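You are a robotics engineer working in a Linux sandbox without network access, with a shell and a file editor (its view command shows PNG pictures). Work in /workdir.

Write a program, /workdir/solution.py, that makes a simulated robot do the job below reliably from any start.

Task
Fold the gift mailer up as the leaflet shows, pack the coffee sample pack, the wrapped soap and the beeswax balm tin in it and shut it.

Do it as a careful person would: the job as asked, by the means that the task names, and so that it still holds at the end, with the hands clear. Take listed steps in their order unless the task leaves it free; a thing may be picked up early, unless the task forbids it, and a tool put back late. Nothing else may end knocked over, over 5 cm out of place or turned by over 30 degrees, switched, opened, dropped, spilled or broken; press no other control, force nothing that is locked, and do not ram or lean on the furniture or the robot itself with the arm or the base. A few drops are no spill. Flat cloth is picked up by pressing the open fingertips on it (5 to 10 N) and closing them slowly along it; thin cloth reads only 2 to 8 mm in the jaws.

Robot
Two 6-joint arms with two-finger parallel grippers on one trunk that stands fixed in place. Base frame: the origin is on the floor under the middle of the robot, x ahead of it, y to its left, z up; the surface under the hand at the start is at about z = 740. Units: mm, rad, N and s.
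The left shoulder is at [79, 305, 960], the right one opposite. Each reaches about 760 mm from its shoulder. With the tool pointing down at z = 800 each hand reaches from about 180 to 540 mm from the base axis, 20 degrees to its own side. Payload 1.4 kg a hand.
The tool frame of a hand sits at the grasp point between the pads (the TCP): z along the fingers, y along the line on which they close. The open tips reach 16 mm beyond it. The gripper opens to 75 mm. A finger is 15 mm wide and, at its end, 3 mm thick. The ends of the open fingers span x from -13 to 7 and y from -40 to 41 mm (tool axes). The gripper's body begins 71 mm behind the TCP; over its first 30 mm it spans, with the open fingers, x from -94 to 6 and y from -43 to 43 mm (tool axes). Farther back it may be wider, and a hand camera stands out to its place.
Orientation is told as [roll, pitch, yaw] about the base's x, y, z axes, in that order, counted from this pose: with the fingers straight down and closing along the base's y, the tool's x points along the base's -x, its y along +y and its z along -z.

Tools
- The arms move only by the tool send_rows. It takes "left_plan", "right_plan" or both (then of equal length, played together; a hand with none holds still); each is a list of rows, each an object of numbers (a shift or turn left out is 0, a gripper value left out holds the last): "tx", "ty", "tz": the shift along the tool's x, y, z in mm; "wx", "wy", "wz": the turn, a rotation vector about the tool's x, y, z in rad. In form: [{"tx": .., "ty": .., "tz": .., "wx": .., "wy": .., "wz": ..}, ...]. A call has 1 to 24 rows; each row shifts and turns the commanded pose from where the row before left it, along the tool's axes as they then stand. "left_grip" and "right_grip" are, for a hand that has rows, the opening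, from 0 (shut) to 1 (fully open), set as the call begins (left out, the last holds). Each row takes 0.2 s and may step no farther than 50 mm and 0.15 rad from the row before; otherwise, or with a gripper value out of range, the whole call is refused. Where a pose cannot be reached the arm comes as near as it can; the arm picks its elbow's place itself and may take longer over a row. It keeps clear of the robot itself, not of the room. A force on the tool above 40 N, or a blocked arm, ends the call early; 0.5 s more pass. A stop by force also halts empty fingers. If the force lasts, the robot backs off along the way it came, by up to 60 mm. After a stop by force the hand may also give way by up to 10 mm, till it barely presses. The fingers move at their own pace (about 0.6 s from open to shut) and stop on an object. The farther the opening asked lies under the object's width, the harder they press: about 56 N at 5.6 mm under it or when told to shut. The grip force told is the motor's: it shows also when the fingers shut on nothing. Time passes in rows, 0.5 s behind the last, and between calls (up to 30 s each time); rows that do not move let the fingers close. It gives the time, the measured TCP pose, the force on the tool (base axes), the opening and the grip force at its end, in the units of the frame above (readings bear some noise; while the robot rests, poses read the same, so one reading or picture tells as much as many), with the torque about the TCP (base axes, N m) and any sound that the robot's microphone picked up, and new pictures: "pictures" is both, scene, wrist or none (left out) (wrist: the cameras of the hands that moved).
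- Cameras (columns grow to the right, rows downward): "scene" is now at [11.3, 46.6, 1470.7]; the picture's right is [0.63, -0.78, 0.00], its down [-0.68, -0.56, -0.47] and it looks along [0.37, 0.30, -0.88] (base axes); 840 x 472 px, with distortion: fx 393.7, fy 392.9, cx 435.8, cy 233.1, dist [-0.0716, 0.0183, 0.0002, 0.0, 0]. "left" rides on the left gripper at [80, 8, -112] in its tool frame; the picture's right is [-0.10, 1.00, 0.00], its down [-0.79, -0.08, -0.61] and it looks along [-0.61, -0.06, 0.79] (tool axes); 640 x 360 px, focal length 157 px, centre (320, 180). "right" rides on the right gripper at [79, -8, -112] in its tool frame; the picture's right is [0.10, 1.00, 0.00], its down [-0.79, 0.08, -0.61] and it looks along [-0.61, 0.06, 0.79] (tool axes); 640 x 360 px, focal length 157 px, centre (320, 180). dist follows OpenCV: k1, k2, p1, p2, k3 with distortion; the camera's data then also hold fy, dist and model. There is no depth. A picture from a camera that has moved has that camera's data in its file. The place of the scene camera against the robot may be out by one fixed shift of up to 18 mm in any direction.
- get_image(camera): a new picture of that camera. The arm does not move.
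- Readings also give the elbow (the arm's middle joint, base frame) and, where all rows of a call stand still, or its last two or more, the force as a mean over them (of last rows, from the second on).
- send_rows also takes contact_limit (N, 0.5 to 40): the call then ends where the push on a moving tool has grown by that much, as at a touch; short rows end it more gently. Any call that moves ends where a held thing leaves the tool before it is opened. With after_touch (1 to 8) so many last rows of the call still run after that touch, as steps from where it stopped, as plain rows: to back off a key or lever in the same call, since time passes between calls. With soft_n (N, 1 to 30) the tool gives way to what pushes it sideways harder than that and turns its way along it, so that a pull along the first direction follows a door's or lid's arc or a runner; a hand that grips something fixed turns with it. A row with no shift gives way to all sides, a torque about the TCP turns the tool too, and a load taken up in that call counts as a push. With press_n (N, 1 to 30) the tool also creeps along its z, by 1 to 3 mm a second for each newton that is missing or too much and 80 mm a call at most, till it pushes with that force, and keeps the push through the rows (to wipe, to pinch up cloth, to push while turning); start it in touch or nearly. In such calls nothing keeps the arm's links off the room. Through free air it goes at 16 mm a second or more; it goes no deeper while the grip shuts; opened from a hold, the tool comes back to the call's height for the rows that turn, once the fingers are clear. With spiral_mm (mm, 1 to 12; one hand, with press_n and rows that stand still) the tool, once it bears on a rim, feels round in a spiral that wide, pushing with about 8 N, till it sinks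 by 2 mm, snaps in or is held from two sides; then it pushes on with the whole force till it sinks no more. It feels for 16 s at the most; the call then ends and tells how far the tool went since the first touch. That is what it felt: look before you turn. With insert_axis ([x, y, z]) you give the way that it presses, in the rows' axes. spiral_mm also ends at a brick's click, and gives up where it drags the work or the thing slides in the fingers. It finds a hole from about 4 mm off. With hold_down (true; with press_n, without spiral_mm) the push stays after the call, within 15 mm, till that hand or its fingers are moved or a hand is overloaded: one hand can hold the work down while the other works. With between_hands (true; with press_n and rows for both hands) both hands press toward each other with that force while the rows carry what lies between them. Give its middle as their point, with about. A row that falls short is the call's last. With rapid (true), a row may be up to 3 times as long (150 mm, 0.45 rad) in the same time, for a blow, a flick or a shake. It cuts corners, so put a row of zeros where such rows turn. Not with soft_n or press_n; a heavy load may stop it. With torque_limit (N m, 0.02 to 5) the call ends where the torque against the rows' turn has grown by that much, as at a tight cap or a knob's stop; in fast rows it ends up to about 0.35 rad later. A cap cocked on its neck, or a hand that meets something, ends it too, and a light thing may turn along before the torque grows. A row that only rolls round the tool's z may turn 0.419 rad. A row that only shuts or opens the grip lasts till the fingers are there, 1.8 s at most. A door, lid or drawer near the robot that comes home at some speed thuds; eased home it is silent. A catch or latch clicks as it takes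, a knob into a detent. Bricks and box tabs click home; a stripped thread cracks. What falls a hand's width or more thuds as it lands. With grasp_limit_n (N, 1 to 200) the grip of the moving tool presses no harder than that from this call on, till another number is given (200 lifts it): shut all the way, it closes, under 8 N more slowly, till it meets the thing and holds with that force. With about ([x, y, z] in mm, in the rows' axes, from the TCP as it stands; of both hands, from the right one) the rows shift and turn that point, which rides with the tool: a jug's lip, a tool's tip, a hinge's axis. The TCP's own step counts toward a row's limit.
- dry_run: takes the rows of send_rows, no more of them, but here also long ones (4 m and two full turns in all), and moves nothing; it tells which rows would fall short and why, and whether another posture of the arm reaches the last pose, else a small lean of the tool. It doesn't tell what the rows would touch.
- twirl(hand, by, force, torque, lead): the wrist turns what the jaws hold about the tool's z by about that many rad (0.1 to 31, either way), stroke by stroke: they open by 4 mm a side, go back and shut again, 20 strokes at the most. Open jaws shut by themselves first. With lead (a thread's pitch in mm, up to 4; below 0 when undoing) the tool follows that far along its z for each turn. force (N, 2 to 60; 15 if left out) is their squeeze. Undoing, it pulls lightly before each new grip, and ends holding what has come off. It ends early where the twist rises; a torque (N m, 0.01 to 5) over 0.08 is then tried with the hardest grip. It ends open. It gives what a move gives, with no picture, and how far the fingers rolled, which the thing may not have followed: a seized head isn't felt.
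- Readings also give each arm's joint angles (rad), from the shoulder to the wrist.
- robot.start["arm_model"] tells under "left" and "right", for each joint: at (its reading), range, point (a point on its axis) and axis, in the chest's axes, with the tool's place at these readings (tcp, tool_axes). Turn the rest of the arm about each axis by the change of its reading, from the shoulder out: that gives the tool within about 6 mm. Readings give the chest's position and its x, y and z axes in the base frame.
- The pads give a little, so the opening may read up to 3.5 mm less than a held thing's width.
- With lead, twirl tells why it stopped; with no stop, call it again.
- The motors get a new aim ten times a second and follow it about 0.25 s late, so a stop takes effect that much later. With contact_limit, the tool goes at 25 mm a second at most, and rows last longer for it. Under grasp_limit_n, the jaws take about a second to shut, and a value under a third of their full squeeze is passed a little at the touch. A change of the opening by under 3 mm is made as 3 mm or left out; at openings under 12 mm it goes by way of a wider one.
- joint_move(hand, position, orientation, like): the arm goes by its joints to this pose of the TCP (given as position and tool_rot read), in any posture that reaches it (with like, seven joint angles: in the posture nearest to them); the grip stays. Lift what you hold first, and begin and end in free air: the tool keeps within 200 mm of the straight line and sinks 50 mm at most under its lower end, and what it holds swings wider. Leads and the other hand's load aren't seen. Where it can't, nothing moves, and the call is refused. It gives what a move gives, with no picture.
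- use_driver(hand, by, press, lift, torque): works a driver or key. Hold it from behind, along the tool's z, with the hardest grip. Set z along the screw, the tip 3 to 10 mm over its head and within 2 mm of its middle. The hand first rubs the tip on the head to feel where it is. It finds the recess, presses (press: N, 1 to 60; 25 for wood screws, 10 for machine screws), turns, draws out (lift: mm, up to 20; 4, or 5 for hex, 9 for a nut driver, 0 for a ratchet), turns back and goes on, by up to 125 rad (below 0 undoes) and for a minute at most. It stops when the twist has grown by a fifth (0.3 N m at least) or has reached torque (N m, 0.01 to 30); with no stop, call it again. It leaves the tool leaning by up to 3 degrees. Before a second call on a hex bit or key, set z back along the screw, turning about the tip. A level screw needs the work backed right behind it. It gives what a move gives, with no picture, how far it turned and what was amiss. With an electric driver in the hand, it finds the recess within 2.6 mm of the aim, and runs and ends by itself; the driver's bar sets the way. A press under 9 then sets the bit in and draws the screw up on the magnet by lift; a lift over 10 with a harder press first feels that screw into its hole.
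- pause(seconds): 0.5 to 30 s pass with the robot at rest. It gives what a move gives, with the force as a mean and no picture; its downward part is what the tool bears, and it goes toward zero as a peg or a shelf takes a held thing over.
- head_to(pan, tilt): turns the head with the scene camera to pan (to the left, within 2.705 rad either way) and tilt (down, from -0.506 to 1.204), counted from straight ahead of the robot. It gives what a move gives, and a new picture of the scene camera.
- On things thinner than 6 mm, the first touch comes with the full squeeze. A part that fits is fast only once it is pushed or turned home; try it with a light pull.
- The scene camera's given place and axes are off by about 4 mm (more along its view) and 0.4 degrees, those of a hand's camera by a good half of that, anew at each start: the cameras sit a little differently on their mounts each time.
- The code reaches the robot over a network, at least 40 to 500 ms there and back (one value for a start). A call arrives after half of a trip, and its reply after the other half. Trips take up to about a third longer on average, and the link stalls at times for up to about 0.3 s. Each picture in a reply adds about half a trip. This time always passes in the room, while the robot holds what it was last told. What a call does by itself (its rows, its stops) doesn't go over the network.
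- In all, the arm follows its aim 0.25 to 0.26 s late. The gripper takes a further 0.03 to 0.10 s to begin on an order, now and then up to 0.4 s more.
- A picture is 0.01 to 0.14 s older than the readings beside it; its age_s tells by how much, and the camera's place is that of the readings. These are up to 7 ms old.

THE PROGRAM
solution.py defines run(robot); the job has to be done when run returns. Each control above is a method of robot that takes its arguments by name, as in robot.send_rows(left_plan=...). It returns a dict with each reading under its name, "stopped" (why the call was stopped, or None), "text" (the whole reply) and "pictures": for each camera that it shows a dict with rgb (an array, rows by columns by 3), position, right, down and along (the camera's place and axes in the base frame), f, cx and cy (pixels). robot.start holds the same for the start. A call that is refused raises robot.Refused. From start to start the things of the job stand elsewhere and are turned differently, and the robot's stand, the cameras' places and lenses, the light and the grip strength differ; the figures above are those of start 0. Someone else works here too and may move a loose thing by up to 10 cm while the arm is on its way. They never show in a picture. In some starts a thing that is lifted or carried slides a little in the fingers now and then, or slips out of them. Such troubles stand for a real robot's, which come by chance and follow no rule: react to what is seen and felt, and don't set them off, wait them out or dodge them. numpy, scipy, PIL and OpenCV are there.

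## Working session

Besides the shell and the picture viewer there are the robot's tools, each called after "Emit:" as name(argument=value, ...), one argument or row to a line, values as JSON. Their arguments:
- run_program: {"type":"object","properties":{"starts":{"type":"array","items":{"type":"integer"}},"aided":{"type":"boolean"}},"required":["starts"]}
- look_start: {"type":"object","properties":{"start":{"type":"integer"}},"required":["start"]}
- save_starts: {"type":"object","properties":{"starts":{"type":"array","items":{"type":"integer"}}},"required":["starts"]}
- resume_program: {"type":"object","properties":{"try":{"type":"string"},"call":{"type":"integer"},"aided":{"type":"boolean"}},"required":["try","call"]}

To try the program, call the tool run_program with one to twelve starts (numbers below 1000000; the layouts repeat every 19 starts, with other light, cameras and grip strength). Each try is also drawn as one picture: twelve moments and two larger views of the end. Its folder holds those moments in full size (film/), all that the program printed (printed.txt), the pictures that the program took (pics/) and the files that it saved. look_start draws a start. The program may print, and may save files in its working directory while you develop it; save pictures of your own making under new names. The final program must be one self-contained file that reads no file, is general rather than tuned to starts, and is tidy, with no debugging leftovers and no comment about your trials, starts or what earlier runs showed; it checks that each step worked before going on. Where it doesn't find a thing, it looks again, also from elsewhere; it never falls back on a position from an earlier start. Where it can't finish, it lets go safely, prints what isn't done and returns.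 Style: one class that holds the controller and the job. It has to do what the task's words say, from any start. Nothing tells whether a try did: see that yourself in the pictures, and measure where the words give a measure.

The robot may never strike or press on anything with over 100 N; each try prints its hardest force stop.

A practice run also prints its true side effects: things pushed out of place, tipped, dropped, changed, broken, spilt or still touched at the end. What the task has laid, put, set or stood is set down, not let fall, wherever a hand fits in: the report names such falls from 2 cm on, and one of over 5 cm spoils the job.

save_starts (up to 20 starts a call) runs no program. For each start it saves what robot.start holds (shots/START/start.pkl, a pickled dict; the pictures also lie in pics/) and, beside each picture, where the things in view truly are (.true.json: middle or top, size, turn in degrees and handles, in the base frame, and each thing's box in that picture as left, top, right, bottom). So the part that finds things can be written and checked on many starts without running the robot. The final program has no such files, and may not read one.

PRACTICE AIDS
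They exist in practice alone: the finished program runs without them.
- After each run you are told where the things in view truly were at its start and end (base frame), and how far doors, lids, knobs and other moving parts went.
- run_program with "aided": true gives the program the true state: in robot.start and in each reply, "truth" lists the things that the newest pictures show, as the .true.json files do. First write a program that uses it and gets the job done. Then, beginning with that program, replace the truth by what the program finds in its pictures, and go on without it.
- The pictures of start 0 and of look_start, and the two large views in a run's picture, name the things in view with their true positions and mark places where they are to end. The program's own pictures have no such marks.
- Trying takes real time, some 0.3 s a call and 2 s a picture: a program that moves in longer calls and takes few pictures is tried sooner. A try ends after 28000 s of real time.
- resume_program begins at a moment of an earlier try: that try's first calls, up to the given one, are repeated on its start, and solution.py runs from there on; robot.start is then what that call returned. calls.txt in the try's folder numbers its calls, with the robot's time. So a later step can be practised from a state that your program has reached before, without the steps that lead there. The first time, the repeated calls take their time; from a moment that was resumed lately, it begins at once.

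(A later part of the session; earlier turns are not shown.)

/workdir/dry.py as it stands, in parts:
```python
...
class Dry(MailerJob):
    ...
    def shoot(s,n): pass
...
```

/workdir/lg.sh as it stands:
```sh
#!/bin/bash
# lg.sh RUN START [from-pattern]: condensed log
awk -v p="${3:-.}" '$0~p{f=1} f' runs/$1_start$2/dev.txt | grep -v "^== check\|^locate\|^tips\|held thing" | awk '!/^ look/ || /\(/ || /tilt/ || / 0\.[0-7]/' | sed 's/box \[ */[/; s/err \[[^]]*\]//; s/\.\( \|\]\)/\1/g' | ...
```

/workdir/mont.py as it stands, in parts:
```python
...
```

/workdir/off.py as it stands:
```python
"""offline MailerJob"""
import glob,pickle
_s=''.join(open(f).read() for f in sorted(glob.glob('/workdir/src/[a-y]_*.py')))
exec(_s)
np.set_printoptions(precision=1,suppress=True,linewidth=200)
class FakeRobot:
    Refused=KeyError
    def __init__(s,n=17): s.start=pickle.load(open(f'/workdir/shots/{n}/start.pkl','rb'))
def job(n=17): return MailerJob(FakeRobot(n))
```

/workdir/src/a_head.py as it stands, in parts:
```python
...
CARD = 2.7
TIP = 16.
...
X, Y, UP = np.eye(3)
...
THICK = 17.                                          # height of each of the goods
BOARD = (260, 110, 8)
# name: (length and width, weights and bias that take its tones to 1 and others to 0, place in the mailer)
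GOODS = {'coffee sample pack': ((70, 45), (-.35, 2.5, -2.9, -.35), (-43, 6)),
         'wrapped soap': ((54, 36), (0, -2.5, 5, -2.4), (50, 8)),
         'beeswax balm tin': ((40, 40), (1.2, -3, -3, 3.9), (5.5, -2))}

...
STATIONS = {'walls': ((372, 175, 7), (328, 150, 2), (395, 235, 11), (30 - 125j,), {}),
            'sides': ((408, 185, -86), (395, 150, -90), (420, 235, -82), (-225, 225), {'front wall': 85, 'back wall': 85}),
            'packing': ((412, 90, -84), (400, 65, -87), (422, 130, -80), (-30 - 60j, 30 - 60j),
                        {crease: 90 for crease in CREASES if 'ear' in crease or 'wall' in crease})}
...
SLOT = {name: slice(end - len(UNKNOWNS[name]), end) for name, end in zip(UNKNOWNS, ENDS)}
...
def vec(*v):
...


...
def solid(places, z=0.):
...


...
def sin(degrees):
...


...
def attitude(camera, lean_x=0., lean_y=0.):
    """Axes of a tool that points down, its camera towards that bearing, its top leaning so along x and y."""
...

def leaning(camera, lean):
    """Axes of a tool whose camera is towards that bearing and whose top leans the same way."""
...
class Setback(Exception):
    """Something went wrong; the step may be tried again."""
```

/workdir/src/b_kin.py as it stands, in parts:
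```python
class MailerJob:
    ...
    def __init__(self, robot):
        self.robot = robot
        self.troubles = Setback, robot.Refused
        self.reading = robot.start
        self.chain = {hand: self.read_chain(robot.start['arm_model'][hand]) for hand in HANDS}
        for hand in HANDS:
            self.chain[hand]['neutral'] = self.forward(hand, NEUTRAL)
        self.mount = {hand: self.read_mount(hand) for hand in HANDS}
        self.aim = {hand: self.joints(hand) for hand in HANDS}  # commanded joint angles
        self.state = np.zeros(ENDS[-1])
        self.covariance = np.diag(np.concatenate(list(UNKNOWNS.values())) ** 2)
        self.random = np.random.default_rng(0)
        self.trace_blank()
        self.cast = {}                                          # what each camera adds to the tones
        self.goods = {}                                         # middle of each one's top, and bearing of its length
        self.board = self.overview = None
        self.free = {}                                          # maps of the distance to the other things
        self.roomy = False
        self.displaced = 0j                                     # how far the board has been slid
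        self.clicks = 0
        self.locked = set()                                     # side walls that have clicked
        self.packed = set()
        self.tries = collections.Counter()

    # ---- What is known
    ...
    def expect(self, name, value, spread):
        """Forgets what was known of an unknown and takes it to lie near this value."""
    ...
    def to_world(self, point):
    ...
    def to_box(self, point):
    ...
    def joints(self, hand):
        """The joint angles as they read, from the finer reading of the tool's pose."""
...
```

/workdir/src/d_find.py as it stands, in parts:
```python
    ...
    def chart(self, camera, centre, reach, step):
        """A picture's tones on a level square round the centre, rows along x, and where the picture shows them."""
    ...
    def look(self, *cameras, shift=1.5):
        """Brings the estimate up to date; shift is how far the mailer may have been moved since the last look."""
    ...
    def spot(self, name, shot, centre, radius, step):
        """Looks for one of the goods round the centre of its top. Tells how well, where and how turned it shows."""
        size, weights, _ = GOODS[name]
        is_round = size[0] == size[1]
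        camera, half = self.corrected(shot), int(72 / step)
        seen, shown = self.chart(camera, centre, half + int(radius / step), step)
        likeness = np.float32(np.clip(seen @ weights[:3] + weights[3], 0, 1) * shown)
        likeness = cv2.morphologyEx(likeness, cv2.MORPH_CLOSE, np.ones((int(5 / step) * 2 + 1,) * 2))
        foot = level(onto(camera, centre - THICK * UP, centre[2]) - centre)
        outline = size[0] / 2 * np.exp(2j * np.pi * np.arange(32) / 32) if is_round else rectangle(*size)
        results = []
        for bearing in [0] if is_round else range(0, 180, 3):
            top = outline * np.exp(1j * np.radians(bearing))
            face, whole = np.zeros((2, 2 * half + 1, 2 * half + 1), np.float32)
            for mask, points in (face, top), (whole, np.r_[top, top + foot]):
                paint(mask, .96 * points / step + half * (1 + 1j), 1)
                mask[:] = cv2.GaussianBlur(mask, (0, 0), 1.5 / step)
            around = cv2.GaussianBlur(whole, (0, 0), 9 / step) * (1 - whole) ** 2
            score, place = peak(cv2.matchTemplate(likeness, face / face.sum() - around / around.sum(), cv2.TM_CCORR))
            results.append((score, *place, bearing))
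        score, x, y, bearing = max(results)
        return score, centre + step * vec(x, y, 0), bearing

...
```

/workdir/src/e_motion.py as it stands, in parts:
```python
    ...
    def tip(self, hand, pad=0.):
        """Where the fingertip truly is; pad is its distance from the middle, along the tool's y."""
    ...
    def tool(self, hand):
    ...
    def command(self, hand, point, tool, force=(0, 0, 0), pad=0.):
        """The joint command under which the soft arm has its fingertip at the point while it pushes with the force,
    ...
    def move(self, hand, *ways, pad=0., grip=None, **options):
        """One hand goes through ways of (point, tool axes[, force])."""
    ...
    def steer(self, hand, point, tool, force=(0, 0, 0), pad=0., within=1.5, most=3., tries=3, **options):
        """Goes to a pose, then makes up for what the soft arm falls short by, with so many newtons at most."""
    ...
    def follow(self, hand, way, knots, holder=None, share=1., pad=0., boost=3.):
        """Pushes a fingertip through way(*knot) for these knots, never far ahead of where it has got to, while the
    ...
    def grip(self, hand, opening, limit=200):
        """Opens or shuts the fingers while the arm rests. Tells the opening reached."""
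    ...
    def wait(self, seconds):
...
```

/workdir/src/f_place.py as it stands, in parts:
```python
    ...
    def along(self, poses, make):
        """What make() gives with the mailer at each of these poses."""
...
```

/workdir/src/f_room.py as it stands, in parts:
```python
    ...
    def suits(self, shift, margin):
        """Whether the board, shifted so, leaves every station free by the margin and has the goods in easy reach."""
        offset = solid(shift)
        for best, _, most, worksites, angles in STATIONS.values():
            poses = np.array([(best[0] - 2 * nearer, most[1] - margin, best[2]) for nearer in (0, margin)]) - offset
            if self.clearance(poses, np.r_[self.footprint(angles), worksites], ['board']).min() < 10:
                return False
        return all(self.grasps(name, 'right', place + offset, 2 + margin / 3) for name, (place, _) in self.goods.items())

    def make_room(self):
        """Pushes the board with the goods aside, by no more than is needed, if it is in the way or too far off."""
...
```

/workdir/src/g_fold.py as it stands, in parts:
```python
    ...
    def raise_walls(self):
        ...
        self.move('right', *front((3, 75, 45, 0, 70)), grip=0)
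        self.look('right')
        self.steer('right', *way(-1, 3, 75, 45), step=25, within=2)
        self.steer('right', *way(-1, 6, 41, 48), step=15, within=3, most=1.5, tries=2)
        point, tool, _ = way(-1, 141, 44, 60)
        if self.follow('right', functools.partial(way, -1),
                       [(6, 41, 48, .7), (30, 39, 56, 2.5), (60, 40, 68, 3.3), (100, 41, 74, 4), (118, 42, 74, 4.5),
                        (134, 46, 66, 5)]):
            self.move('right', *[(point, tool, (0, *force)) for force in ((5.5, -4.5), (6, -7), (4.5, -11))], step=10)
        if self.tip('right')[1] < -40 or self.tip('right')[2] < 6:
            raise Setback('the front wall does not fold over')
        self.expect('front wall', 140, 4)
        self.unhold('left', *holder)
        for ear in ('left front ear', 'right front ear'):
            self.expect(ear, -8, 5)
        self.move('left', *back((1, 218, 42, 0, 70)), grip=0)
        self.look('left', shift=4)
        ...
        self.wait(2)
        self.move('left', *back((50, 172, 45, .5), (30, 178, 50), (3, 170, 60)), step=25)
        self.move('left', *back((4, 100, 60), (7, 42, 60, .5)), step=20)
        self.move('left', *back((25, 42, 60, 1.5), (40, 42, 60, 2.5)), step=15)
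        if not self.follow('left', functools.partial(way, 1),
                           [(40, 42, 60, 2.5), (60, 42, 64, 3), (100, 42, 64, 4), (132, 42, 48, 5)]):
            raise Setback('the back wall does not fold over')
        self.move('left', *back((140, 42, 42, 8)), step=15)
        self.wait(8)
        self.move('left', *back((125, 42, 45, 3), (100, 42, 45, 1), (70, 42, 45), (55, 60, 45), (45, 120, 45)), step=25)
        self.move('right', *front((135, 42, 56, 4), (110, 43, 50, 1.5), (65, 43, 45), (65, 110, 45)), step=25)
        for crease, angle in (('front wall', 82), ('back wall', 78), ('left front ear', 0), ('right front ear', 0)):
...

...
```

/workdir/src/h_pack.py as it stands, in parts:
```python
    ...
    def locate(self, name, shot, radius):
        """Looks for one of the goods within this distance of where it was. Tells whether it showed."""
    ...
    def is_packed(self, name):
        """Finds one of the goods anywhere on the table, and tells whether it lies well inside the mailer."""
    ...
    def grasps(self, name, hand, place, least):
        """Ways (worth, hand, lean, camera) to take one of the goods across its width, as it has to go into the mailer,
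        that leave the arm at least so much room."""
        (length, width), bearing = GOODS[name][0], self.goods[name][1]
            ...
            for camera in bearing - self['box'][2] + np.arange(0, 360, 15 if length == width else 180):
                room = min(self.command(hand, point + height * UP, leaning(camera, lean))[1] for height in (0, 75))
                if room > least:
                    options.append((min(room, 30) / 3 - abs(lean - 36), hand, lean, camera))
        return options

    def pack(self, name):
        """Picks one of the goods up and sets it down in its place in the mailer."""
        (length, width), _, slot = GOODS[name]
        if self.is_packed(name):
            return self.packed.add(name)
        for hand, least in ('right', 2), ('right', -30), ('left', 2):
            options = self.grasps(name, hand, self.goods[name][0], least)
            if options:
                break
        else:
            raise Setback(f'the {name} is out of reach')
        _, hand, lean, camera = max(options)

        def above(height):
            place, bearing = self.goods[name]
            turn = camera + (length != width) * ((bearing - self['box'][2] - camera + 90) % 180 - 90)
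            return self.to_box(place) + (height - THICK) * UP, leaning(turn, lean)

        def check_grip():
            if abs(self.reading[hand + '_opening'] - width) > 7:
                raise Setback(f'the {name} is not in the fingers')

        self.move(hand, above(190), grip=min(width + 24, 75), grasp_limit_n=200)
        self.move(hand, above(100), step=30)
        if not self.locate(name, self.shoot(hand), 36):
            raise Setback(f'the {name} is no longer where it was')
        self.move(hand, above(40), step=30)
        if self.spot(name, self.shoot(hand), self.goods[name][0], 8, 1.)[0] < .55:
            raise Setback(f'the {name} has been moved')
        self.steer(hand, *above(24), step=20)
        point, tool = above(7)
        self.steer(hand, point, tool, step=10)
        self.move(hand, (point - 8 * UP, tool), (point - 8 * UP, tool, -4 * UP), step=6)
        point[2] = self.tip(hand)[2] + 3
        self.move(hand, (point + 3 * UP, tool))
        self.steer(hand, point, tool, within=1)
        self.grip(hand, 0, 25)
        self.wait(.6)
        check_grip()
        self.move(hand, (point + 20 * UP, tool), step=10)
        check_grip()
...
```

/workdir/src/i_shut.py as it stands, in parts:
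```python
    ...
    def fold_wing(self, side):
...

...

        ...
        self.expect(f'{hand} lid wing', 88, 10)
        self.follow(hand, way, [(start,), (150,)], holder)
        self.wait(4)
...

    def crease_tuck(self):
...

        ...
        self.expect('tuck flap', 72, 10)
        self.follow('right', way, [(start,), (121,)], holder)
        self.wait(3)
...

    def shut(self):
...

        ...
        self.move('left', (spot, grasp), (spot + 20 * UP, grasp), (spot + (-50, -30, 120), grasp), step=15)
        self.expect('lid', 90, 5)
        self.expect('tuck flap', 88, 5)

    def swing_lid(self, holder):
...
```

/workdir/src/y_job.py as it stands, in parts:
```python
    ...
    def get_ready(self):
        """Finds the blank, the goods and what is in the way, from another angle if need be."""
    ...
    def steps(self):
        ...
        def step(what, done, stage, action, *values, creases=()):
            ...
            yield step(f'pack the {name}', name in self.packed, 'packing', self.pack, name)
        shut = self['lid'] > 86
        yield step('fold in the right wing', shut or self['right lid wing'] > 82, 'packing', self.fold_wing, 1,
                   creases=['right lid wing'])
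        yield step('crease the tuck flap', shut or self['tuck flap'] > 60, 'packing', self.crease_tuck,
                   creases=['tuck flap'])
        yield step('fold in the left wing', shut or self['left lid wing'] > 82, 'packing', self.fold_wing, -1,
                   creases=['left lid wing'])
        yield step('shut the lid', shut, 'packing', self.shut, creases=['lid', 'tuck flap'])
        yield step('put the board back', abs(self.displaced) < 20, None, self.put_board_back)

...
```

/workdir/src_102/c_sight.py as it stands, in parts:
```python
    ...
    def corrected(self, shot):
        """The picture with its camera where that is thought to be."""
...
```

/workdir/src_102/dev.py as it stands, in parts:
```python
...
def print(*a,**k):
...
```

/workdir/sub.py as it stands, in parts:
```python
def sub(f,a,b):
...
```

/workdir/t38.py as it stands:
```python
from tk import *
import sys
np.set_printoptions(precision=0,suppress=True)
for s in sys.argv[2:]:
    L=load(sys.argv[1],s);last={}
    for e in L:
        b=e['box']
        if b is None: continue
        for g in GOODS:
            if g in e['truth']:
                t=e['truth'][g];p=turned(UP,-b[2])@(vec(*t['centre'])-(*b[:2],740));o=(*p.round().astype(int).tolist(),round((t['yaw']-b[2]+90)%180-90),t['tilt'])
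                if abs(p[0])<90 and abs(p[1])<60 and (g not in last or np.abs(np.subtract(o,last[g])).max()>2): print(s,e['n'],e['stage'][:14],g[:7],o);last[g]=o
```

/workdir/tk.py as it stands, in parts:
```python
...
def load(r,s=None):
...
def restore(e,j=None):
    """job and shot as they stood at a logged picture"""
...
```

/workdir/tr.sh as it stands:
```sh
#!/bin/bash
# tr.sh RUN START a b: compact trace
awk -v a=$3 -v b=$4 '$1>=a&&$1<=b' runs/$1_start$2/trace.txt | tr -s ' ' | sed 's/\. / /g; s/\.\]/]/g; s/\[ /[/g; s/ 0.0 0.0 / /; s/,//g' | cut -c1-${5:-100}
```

```bash
cd /workdir; ./lg.sh 108 4 "right wing" | grep -v "^ look" | cut -c1-130; grep "^ look" runs/108_start4/dev.txt | tail -3 | cut -c1-150; n=$(tail -1 runs/108_start4/trace.txt | cut -d' ' -f1); ./tr.sh 108 4 $((n-42)) $n | sed 's/ l \[[^]]*\]//; s/\] [0-9. ]*\[[^]]*\] \[/] [/' | tr '\n' ';' | cut -c1-1700; python t38.py 108 4 2 8 18 6
```

```text
-- fold in the right wing
 survey 584 0.96 [388 97 -83] fw=90 bw=91 l=2 tf=24 lwt=82(88) rlw=88(84) row=90 rwt=82(91) riw=98 
-- crease the tuck flap
 survey 624 0.97 [382 101 -84] fw=90 bw=91 l=2 tf=72 lwt=82(88) rlw=88(84) row=90 rwt=82(90) riw=97 
-- fold in the left wing
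 survey 659 0.96 [379 102 -85] fw=90 bw=90 tf=68 llw=91(95) lwt=82(88) rlw=88(84) row=90 rwt=82(89) riw=97 
-- shut the lid
 survey 673 0.98 [387 97 -85] fw=91 bw=90 tf=68 llw=91 rfe=89(96) rlw=88(84) row=90 rwt=82(90) riw=97 
follow short 717 right [ 6 -44 73]
follow short 728 right [ 7 -42 72]
follow short 739 right [ 7 -42 72]
 survey 748 0.96 [387 97 -85] fw=90 l=78(94) tf=99(94) llw=91 low=90 lwt=83(86) liw=96(102) rlw=88(84) row=90 rwt=82(89) riw=97 
DONE 748 1182.9 {'prise up the front wall': 2, 'fold in the right ears': 2, 'pack the wrapped soap': 2}
 look 662 l 0.89 box [379. 102. -85.] err [16.3 -1.9 -0.1] lwt=82(87) liw=97(101) rfe=89(95) rlw=88(84) rwt=82(90)
 look 675 l 0.94 box [387.  97. -85.] err [15.9 -2.  -0.4] lwt=82(87) liw=97(101) rlw=88(84) rwt=82(90)
 look 681 r 0.96 box [387.  97. -85.] err [16.2 -0.2 -0.3] lwt=82(87) liw=97(101) rlw=88(84) rwt=82(89)
703 r [2 -26 92] [0.6 2.1 4.0];704 r [2 -28 85] [-1.8 1.0 5.4];705 r [2 -31 79] [-1.1 -0.5 5.6];706 r [2 -33 73] [-1.4 0.1 4.4];707 r [5 -42 72] [0.9 1.8 1.1];708 r [6 -43 72] [-4.0 -3.2 5.1];709 r [5 -44 74] [-5.4 -8.0 12.3];710 r [5 -44 74] [-4.4 -5.5 11.9];711 r [5 -43 74] [0.2 -2.5 14.5];712 r [5 -43 73] [0.8 -2.3 16.3];713 r [5 -44 73] [-2.1 -5.2 17.2];714 r [6 -44 73] [0.2 -4.0 17.1];715 r [6 -44 73] [-0.2 -1.7 18.2];716 r [6 -44 73] [-1.3 -4.2 19.1];717 r [6 -44 73] [-1.1 -3.9 18.0];718 r [5 -41 76] [3.8 3.9 -0.1];719 r [6 -43 72] [3.2 0.0 6.6];720 r [6 -41 73] [-5.7 -6.7 11.5];721 r [6 -42 74] [-2.4 -5.6 12.7];722 r [6 -42 73] [0.9 -3.2 15.3];723 r [7 -41 73] [1.3 -2.2 15.5];724 r [7 -41 73] [-2.3 -4.5 17.4];725 r [7 -42 72] [-1.0 -4.5 16.7];726 r [7 -42 73] [1.5 -3.1 19.1];727 r [8 -42 72] [-2.9 -6.3 20.0];728 r [7 -42 72] [-2.2 -4.7 21.0];729 r [5 -41 75] [1.3 -0.2 -0.9];730 r [6 -42 72] [2.5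 -1.0 7.7];731 r [6 -41 74] [-3.4 -6.2 11.9];732 r [6 -41 74] [-0.5 -3.9 13.6];733 r [6 -42 73] [-2.4 -6.7 14.6];734 r [6 -42 73] [-1.1 -4.5 16.1];735 r [6 -42 73] [-0.1 -3.7 16.9];736 r [7 -42 72] [-2.6 -5.7 17.6];737 r [7 -42 72] [-2.1 -5.5 17.5];738 r [7 -42 72] [-1.3 -5.1 18.9];739 r [7 -42 72] [-0.7 -4.9 18.3];740 r [4 -41 75] [4.5 4.3 -1.6];741 r [7 -41 73] [-1.9 -4.4 19.5];742 r [7 -41 73] [-1.2 -3.5 18.3];743 r [60 -42 162] [1.1 1.5 -0.2];744 r [60 -42 161] [1.8 1.7 -0.5];745 r [159 -36 238] [-3.6 -1.5 -2.5];
4 447 pack the coffe coffee  (-37, -17, 94, 2, 13)
4 459 pack the coffe coffee  (-42, 10, 11, 4, 0)
4 496 pack the wrapp wrapped (52, -25, 101, -86, 35)
4 507 pack the wrapp wrapped (47, 1, 11, -90, 0)
4 533 pack the beesw beeswax (10, -35, 85, -12, 10)
4 544 pack the beesw coffee  (-53, 10, 11, -5, 0)
4 544 pack the beesw wrapped (51, 9, 11, -84, 0)
4 544 pack the beesw beeswax (5, 2, 11, -1, 0)
2 382 pack the coffe coffee  (-36, -16, 90, 5, 12)
2 393 pack the coffe coffee  (-44, 10, 11, 4, 0)
2 416 pack the wrapp wrapped (51, -22, 92, 89, 13)
2 426 pack the wrapp wrapped (50, 7, 11, -90, 0)
2 428 pack the wrapp wrapped (50, 6, 11, 90, 0)
2 430 pack the beesw wrapped (50, 7, 11, -90, 0)
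2 433 pack the beesw wrapped (50, 6, 11, 90, 0)
2 450 pack the beesw beeswax (7, -31, 88, 12, 9)
2 461 pack the beesw coffee  (-48, 11, 11, -1, 0)
2 461 pack the beesw wrapped (52, 8, 11, -88, 0)
2 461 pack the beesw beeswax (4, 0, 11, 12, 0)
8 407 pack the coffe coffee  (-38, -17, 91, 3, 12)
8 419 pack the coffe coffee  (-44, 11, 11, 4, 0)
8 444 pack the wrapp wrapped (50, -18, 93, 88, 13)
8 454 pack the wrapp wrapped (51, 12, 11, 89, 0)
8 479 pack the beesw beeswax (10, -31, 88, -83, 9)
8 489 pack the beesw coffee  (-49, 12, 11, -2, 0)
8 489 pack the beesw wrapped (51, 12, 11, -90, 0)
8 489 pack the beesw beeswax (4, 0, 11, -83, 0)
8 504 fold in the ri wrapped (51, 11, 11, 89, 0)
8 532 crease the tuc wrapped (50, 12, 11, -90, 0)
8 628 fold in the le wrapped (51, 12, 11, 90, 0)
8 651 fold in the le wrapped (51, 12, 11, -90, 0)
18 525 pack the coffe coffee  (-35, -13, 91, 3, 12)
18 536 pack the coffe coffee  (-42, 10, 11, 6, 0)
18 559 pack the wrapp wrapped (52, -22, 94, -88, 21)
18 569 pack the wrapp wrapped (50, 8, 11, -89, 0)
18 594 pack the beesw beeswax (5, -28, 89, -45, 10)
18 605 pack the beesw coffee  (-49, 11, 11, -3, 0)
18 605 pack the beesw beeswax (4, 1, 11, -45, 0)
6 519 pack the coffe coffee  (-34, -31, 91, 3, 13)
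6 531 pack the coffe coffee  (-38, -3, 11, 5, 0)
6 557 pack the wrapp wrapped (53, -20, 92, 87, 13)
6 569 pack the wrapp wrapped (52, 8, 11, 88, 0)
6 622 pack the beesw beeswax (5, -28, 88, -90, 170)
6 633 pack the beesw coffee  (-37, -5, 11, 13, 0)
6 633 pack the beesw beeswax (3, 10, 11, -88, 180)
6 908 fold in the ri coffee  (-37, -8, 11, 15, 0)
```

```bash
cd /workdir && for s in 2 8 18 6; do echo "# $s"; ./lg.sh 108 $s "right wing" 400 | grep -v "^ look" | grep -o "^-- .*\|follow.*\|survey [0-9]*\|tf=[0-9()]*\|[rl]lw=[0-9()]*\| l=[0-9()]*" | head -32 | tr '\n' ' ' | sed 's/fold in the //g; s/the //g'; echo; done; ./lg.sh 108 4 | grep -A12 "prise up the front" | grep "survey\|^--\|Could" | head -4 | cut -c1-100;  ./lg.sh 108 4 "right ears" | grep -v "^ look" | head -8 | cut -c1-120; grep -A3 "pack the wrapped" runs/108_start11/dev.txt | head -5 | cut -c1-100
```

```text
# 2
-- right wing survey 503 tf=25 rlw=83 -- right wing survey 535 tf=25 rlw=87 -- crease tuck flap follow short 562 right [ 26 40 153] survey 573 tf=48(44) rlw=87 -- crease tuck flap survey 606 tf=75 rlw=87 -- left wing survey 619 tf=75 rlw=87 survey 657 tf=74 llw=90(93) rlw=87 -- shut lid survey 702  l=91 llw=90(93) rlw=89(83) 
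# 8
-- right wing survey 530 tf=29 rlw=89(85) -- crease tuck flap follow short 558 right [ 26 36 152] survey 569 tf=56(51) rlw=89(86) -- crease tuck flap survey 603 tf=77 rlw=89 -- left wing survey 617 tf=77 rlw=89 survey 653 tf=75 llw=90(94) rlw=89(86) -- shut lid survey 697  l=91 rlw=89 
# 18
-- right wing survey 645 tf=25 rlw=84 -- right wing survey 676 tf=25 rlw=85 -- crease tuck flap survey 711 tf=71 rlw=85 -- left wing survey 747 tf=68 llw=93 rlw=85 -- shut lid survey 760 tf=68 llw=93 rlw=85 survey 805  l=91 rlw=89(83) -- put board back survey 843  l=91 rlw=89(83) -- put board back survey 883  l=91 
# 6
-- right wing survey 671 tf=26 rlw=84 -- crease tuck flap follow short 696 right [ 24 39 152] survey 707 tf=52(48) rlw=84 -- crease tuck flap survey 736 tf=74 rlw=84 -- left wing survey 772 tf=71 llw=91 rlw=82 -- right wing survey 788 tf=71 llw=91 rlw=82 -- right wing survey 802 tf=71 llw=91 rlw=82 survey 818 tf=71 llw=91 rlw=82 
-- prise up the front wall
 survey 15 0.99 [316 199 3] 
 survey 24 0.98 [318 194 5] 
 survey 43 0.99 [318 197 5] fw=8 
-- fold in the right ears
 survey 151 0.99 [397 200 -83] tf=24 lfe=-11(-2) rfe=-11(-4) 
follow short 170 right [106 -32 17]
 survey 201 0.99 [400 201 -81] tf=24 lfe=-11(-4) rfe=40 
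-- fold in the right ears
 survey 214 0.98 [398 189 -82] tf=24 lfe=-11(-4) rfe=40 
 survey 247 0.99 [399 189 -82] tf=24 lfe=-11(-5) rfe=88 
-- fold in the left ears
-- pack the wrapped soap
locate wrapped soap scene True [180.  99.  25.] 214
locate wrapped soap right False [180.  99.  25.] 214
Could not pack the wrapped soap this time: the wrapped soap is no longer where it was.
 survey 542 0.98 box [416.  98. -84.] err [-6.7 -3.6 -0.5] fw=90 bw=90 tf=24 rfe=89 row=90 rwt=82 ri
```

```bash
cd /workdir && cat > t44.py <<'P'
from tk import *
L=load('108',11);es=[e for e in L if e['stage']=='pack the wrapped soap' and e['name']=='right'];e=es[0]
j,s=restore(e,job(11));print(e['n'],j.tip('right').round(),j.tool('right').round(2).tolist(),np.degrees(j.joints('right')).round())
j.board=(520-82j,np.exp(.7j));j.goods={'wrapped soap':(j.to_world((180,99,25)),214-84)}
print(j.spot('wrapped soap',s,j.to_world((180,99,25)),36,2.))
cam=j.corrected(s);t,sh=j.chart(cam,j.to_world((180,99,25)),90,1.2);w=GOODS['wrapped soap'][1]
lk=np.clip(t@w[:3]+w[3],0,1)
im=cv2.cvtColor(s['rgb'],cv2.COLOR_RGB2BGR);im[s['hidden']>0]//=2
cv2.imwrite('v/a.png',np.hstack([im,cv2.resize(np.uint8(np.dstack([lk*255,lk*255,sh*128])),(360,360))]));print(j.cast,t[90,90])
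P
python t44.py
```

```text
536 [182.  96. 100.] [[-0.66, -0.55, 0.5], [-0.46, 0.83, 0.31], [-0.59, -0.03, -0.81]] [ 35.  59.  44.  71. 126.  87.]
(np.float32(0.051870327), array([487.8, -74.5, 766.1]), 135)
{'scene': array([ 5.3, -0.1, -0.1], dtype=float32), 'left': array([ 5.2, -0.2, -0.2], dtype=float32), 'right': array([ 5.2, -0.2, -0.2], dtype=float32)} [0.2 0.5 0.4]
```

View /workdir/v/a.png

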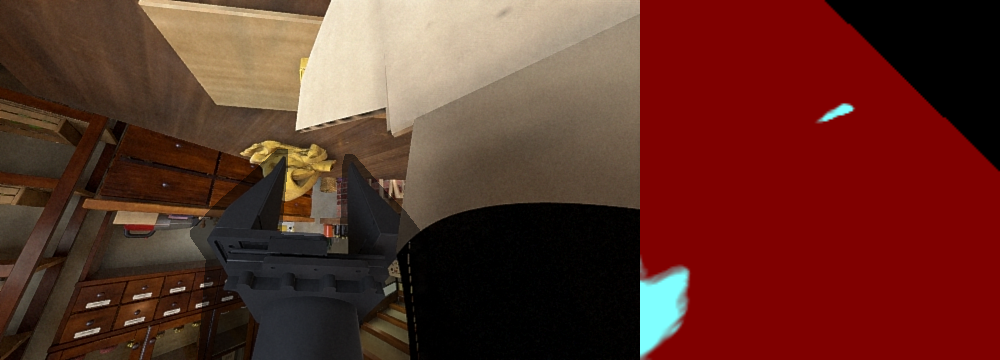

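```bash
cd /workdir && python - <<'P'
from sub import sub
sub('h_pack.py','''                room = min(self.command(hand, point + height * UP, leaning(camera, lean))[1] for height in (0, 75))
                if room > least:
''','''                tool = leaning(camera, lean)
                room = min(self.command(hand, point + height * UP, tool)[1] for height in (0, 75))
                x, y, _ = np.abs(point + tool @ (self.mount[hand][0] - TIP * UP))
                if room > least and (x > 155 or y > 90):
''')
sub('h_pack.py','''        that leave the arm at least so much room."""''','''        that leave the arm at least so much room and keep the camera clear of the mailer."""''')
sub('f_room.py','''        return all(self.grasps(name, 'right', place + offset, 2 + margin / 3) for name, (place, _) in self.goods.items())
''','''        return self.along([np.add(STATIONS['packing'][0], (0, -margin / 2, 0))], lambda: all(
            self.grasps(name, 'right', place + offset, 2 + margin / 3) for name, (place, _) in self.goods.items()))[0]
''')
sub('a_head.py','''# name: (length and width, weights and bias that take its tones to 1 and others to 0, place in the mailer)
GOODS = {'coffee sample pack': ((70, 45), (-.35, 2.5, -2.9, -.35), (-43, 6)),
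         'wrapped soap': ((54, 36), (0, -2.5, 5, -2.4), (50, 8)),
         'beeswax balm tin': ((40, 40), (1.2, -3, -3, 3.9), (5.5, -2))}''','''# name: (length and width, weights and bias that take its tones to 1 and others to 0, place in the mailer, and the
# bearing of the hand's camera and the hand's lean across the grip when it is set down there)
GOODS = {'coffee sample pack': ((70, 45), (-.35, 2.5, -2.9, -.35), (-44, 6), (270, 9)),
         'wrapped soap': ((54, 36), (0, -2.5, 5, -2.4), (49, 8), (270, -10)),
         'beeswax balm tin': ((40, 40), (1.2, -3, -3, 3.9), (5, -4), (0, -12))}''')
sub('d_find.py','size, weights, _ = GOODS[name]','size, weights = GOODS[name][:2]')
s=open('src/h_pack.py').read()
a=s.index('    def pack(self')
s=s[:a]+'''    def pack(self, name):
        """Picks one of the goods up and sets it down in its place in the mailer."""
        if not self.is_packed(name):
            self.set_down(name, *self.pick_up(name))
            if not self.is_packed(name):
                raise Setback(f'the {name} does not lie in the mailer')
        self.packed.add(name)

    def check_grip(self, name, hand):
        if abs(self.reading[hand + '_opening'] - GOODS[name][0][1]) > 7:
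            raise Setback(f'the {name} is not in the fingers')

    def pick_up(self, name):
        """Takes one of the goods across its width. Tells with which hand and at what lean."""
        length, width = GOODS[name][0]
        for hand, least in ('right', 2), ('right', -30), ('left', 2):
            options = self.grasps(name, hand, self.goods[name][0], least)
            if options:
                break
        else:
            raise Setback(f'the {name} is out of reach')
        _, hand, lean, camera = max(options)

        def above(height):
            place, bearing = self.goods[name]
            turn = camera + (length != width) * ((bearing - self['box'][2] - camera + 90) % 180 - 90)
            return self.to_box(place) + (height - THICK) * UP, leaning(turn, lean)

        self.move(hand, above(190), grip=min(width + 24, 75), grasp_limit_n=200)
        self.move(hand, above(100), step=30)
        if not self.locate(name, self.shoot(hand), 36):
            raise Setback(f'the {name} is no longer where it was')
        self.move(hand, above(40), step=30)
        if self.spot(name, self.shoot(hand), self.goods[name][0], 8, 1.)[0] < .55:
            raise Setback(f'the {name} has been moved')
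        self.steer(hand, *above(24), step=20)
        point, tool = above(7)
        self.steer(hand, point, tool, step=10)
        self.move(hand, (point - 8 * UP, tool), (point - 8 * UP, tool, -4 * UP), step=6)
        point[2] = self.tip(hand)[2] + 3
        self.move(hand, (point + 3 * UP, tool))
        self.steer(hand, point, tool, within=1)
        self.grip(hand, 0, 25)
        self.wait(.6)
        self.check_grip(name, hand)
        self.move(hand, (point + 20 * UP, tool), step=10)
        self.check_grip(name, hand)
        self.move(hand, (point + 75 * UP, tool), step=20)
        return hand, lean

    def set_down(self, name, hand, lean):
        """Lowers what the hand holds into its place. The tin goes in last, midway between the other two."""
        (length, width), _, slot, (camera, tilt) = GOODS[name]
        final = np.clip(lean, 32, 40)
        point = vec(*slot, CARD + 4 + (width * sin(abs(tilt)) + length * sin(abs(final - lean))) / 2)
        if len(self.packed) == 2:
            point[0] += np.mean([self.to_box(self.goods[other][0])[0] - GOODS[other][2][0] for other in self.packed])

        def way(back, height, lean):
            toward = np.exp(1j * np.radians(camera))
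            return point + solid(back * toward, height), attitude(camera, *solid(complex(lean, tilt) * toward)[:2])

        gate = [(vec(240, -45, 95), way(0, 0, 40)[1])] * bool(self.tip(hand)[0] > 90)
        self.move(hand, *gate, way(30, 78, 46), step=25)
        self.check_grip(name, hand)
        self.look(hand, 'scene')
        self.steer(hand, *way(6, 66, 46), step=15)
        self.check_grip(name, hand)
        self.move(hand, way(2, 28, 40), step=15)
        self.steer(hand, *way(0, 0, final), step=10, most=1.5)
        self.grip(hand, self.reading[hand + '_opening'] + 6)
        self.goods[name] = self.to_world((*point[:2], CARD + THICK)), self['box'][2] + 90
        self.move(hand, way(6, 28, final), way(25, 70, 46), way(80, 125, 46), (vec(70, -70, 195), way(0, 0, 30)[1]), step=20)
'''
open('src/h_pack.py','w').write(s)
sub('g_fold.py','((5.5, -4.5), (6, -7), (4.5, -11))','((5, -4.5), (4.5, -7), (3.5, -9.5))')
sub('i_shut.py','self.follow(hand, way, [(start,), (150,)], holder)','self.follow(hand, way, [(start,), (156,)], holder)')
sub('i_shut.py',"self.follow('right', way, [(start,), (121,)], holder)","self.follow('right', way, [(start,), (121,)], holder, boost=4)")
sub('i_shut.py','''        self.wait(8)
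        self.move('right', way(90, -8, 0)''','''        self.wait(8)
        angle = 90 - max(self.tip('right', -15.5)[2] - 60, 0)       # the lid's top lies some 55 mm high when it is home
        self.move('right', way(90, -8, 0)''')
sub('i_shut.py','''        self.expect('lid', 90, 5)
        self.expect('tuck flap', 88, 5)
''','''        self.expect('lid', angle, 3)
        self.expect('tuck flap', 178 - angle, 5)
        self.home = angle > 88
''')
sub('b_kin.py',"        self.packed = set()\n","        self.packed = set()\n        self.home = False                                       # whether the lid was felt to go all the way down\n")
sub('y_job.py','''        shut = self['lid'] > 86
        yield step('fold in the right wing', shut or self['right lid wing'] > 82, 'packing', self.fold_wing, 1,
                   creases=['right lid wing'])
        yield step('crease the tuck flap', shut or self['tuck flap'] > 60, 'packing', self.crease_tuck,
                   creases=['tuck flap'])
        yield step('fold in the left wing', shut or self['left lid wing'] > 82, 'packing', self.fold_wing, -1,
                   creases=['left lid wing'])
        yield step('shut the lid', shut, 'packing', self.shut, creases=['lid', 'tuck flap'])
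''','''        lowered = self['lid'] > 62
        creased = lowered or self['tuck flap'] > 60
        yield step('fold in the right wing', creased or self['right lid wing'] > 80, 'packing', self.fold_wing, 1,
                   creases=['right lid wing'])
        yield step('crease the tuck flap', creased or self['left lid wing'] > 40, 'packing', self.crease_tuck,
                   creases=['tuck flap'])
        yield step('fold in the left wing', lowered or self['left lid wing'] > 80, 'packing', self.fold_wing, -1,
                   creases=['left lid wing'])
        yield step('shut the lid', self.home and self['lid'] > 84, 'packing', self.shut, creases=['lid', 'tuck flap'])
''')
P
python - <<'P'
import re,glob
for d in sorted(glob.glob('/workdir/runs/10[2468]_start*')):
    t=open(d+'/dev.txt').read()
    if 'shut the lid' not in t: continue
    L=[l for l in open(d+'/trace.txt') if re.search(r' r \[[^]]*\] [0-9.]+ 3[01]\.\d',l)]
    z=[float(re.search(r' r \[([^]]*)\]',l)[1].split()[2]) for l in L];print(d[-11:],min(z) if z else None,end='; ')
P
cat > t45.py <<'P'
from tk import *
class Got(Exception): pass
def first(r,s):
    L=load(r,s);e=[e for e in L if e['name']=='scene'][0];j=job(s);C=j.covariance.copy()
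    sh=restore(e,j)[1];j.state[:]=0;j.covariance=C;j.park=j.look=j.turn_head=lambda *a:None;j.shoot=lambda n:sh;j.get_ready();return j,L,sh
for r,ss in (('102',(7,9,10,12,13,14)),('104',(0,17,3,15)),('108',(11,18,2,4,6,8)),('095',(1,16,5))):
  for s in ss:
    j,L,sh=first(r,s);plan=[]
    def rec(d): import sys;plan.append(sys._getframe(1).f_locals['shift']);raise Got(d)
    j.shove_board=rec;ok=j.suits(0j,0)
    try: j.make_room()
    except Got: pass
    off=solid(j.board[1]*plan[0]) if plan else 0
    j.state[SLOT['box']]=STATIONS['packing'][0]
    print(s,ok,[complex(p) for p in plan],[(lambda o:(o[2],round(o[3])%360) if o else None)(max(j.grasps(n,'right',j.goods[n][0]+off,2),default=None)) for n in GOODS],end=' | ')
j.state[:]=0
for pose in STATIONS['packing'][:3]+((400,130,-80),(422,65,-87)):
    j.state[SLOT['box']]=pose
    print('\n',[round(j.command('right',vec(*p),attitude(0,l,-12))[1]) for p,l in (((240,-45,95),40),((35,-4,88),46),((7,-4,38),40),((5,-4,10),32),((5,-4,10),40),((85,-4,135),46),((70,-70,195),30))],end='')
P
python t45.py
```

```text
102_start10 76.0; 102_start12 59.0; 102_start13 56.0; 102_start14 57.0; /102_start7 55.0; /102_start9 57.0; /104_start0 58.0; 104_start17 57.0; 104_start18 56.0; /104_start3 58.0; 106_start15 55.0; 108_start18 57.0; /108_start2 55.0; /108_start4 72.0; /108_start8 58.0; 7 True [] [(36, 237), (36, 324), (36, 354)] | 9 True [] [(36, 237), (36, 327), (36, 9)] | 10 True [] [(36, 276), (36, 9), (36, 339)] | 12 True [] [(36, 255), (36, 342), (36, 354)] | 13 True [] [(12, 267), (36, 354), (36, 339)] | 14 True [] [(36, 234), (36, 324), (36, 9)] | 0 False [(-180+120j)] [(36, 186), (36, 279), (36, 9)] | 17 True [] [(36, 273), (36, 3), (36, 354)] | 3 True [] [(36, 279), (36, 9), (36, 354)] | 15 True [] [(36, 273), (36, 3), (36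, 354)] | 11 False [(-80-40j)] [(36, 303), (20, 30), (36, 339)] | 18 False [(-120-60j)] [(36, 327), (36, 234), (36, 9)] | 2 True [] [(36, 351), (36, 267), (36, 339)] | 4 True [] [(36, 357), (20, 267), (36, 9)] | 6 True [] [(36, 267), (36, 354), (36, 354)] | 8 True [] [(36, 255), (36, 354), (36, 339)] | 1 True [] [(36, 273), (36, 6), (36, 9)] | 16 True [] [(36, 267), (36, 354), (36, 354)] | 5 True [] [(36, 267), (36, 183), (36, 339)] | 
 [40, 57, 65, 71, 65, 54, 50]
 [39, 59, 66, 68, 65, 55, 52]
 [41, 56, 64, 64, 64, 53, 47]
 [42, 58, 65, 67, 65, 54, 49]
 [39, 57, 65, 72, 65, 54, 51]
```

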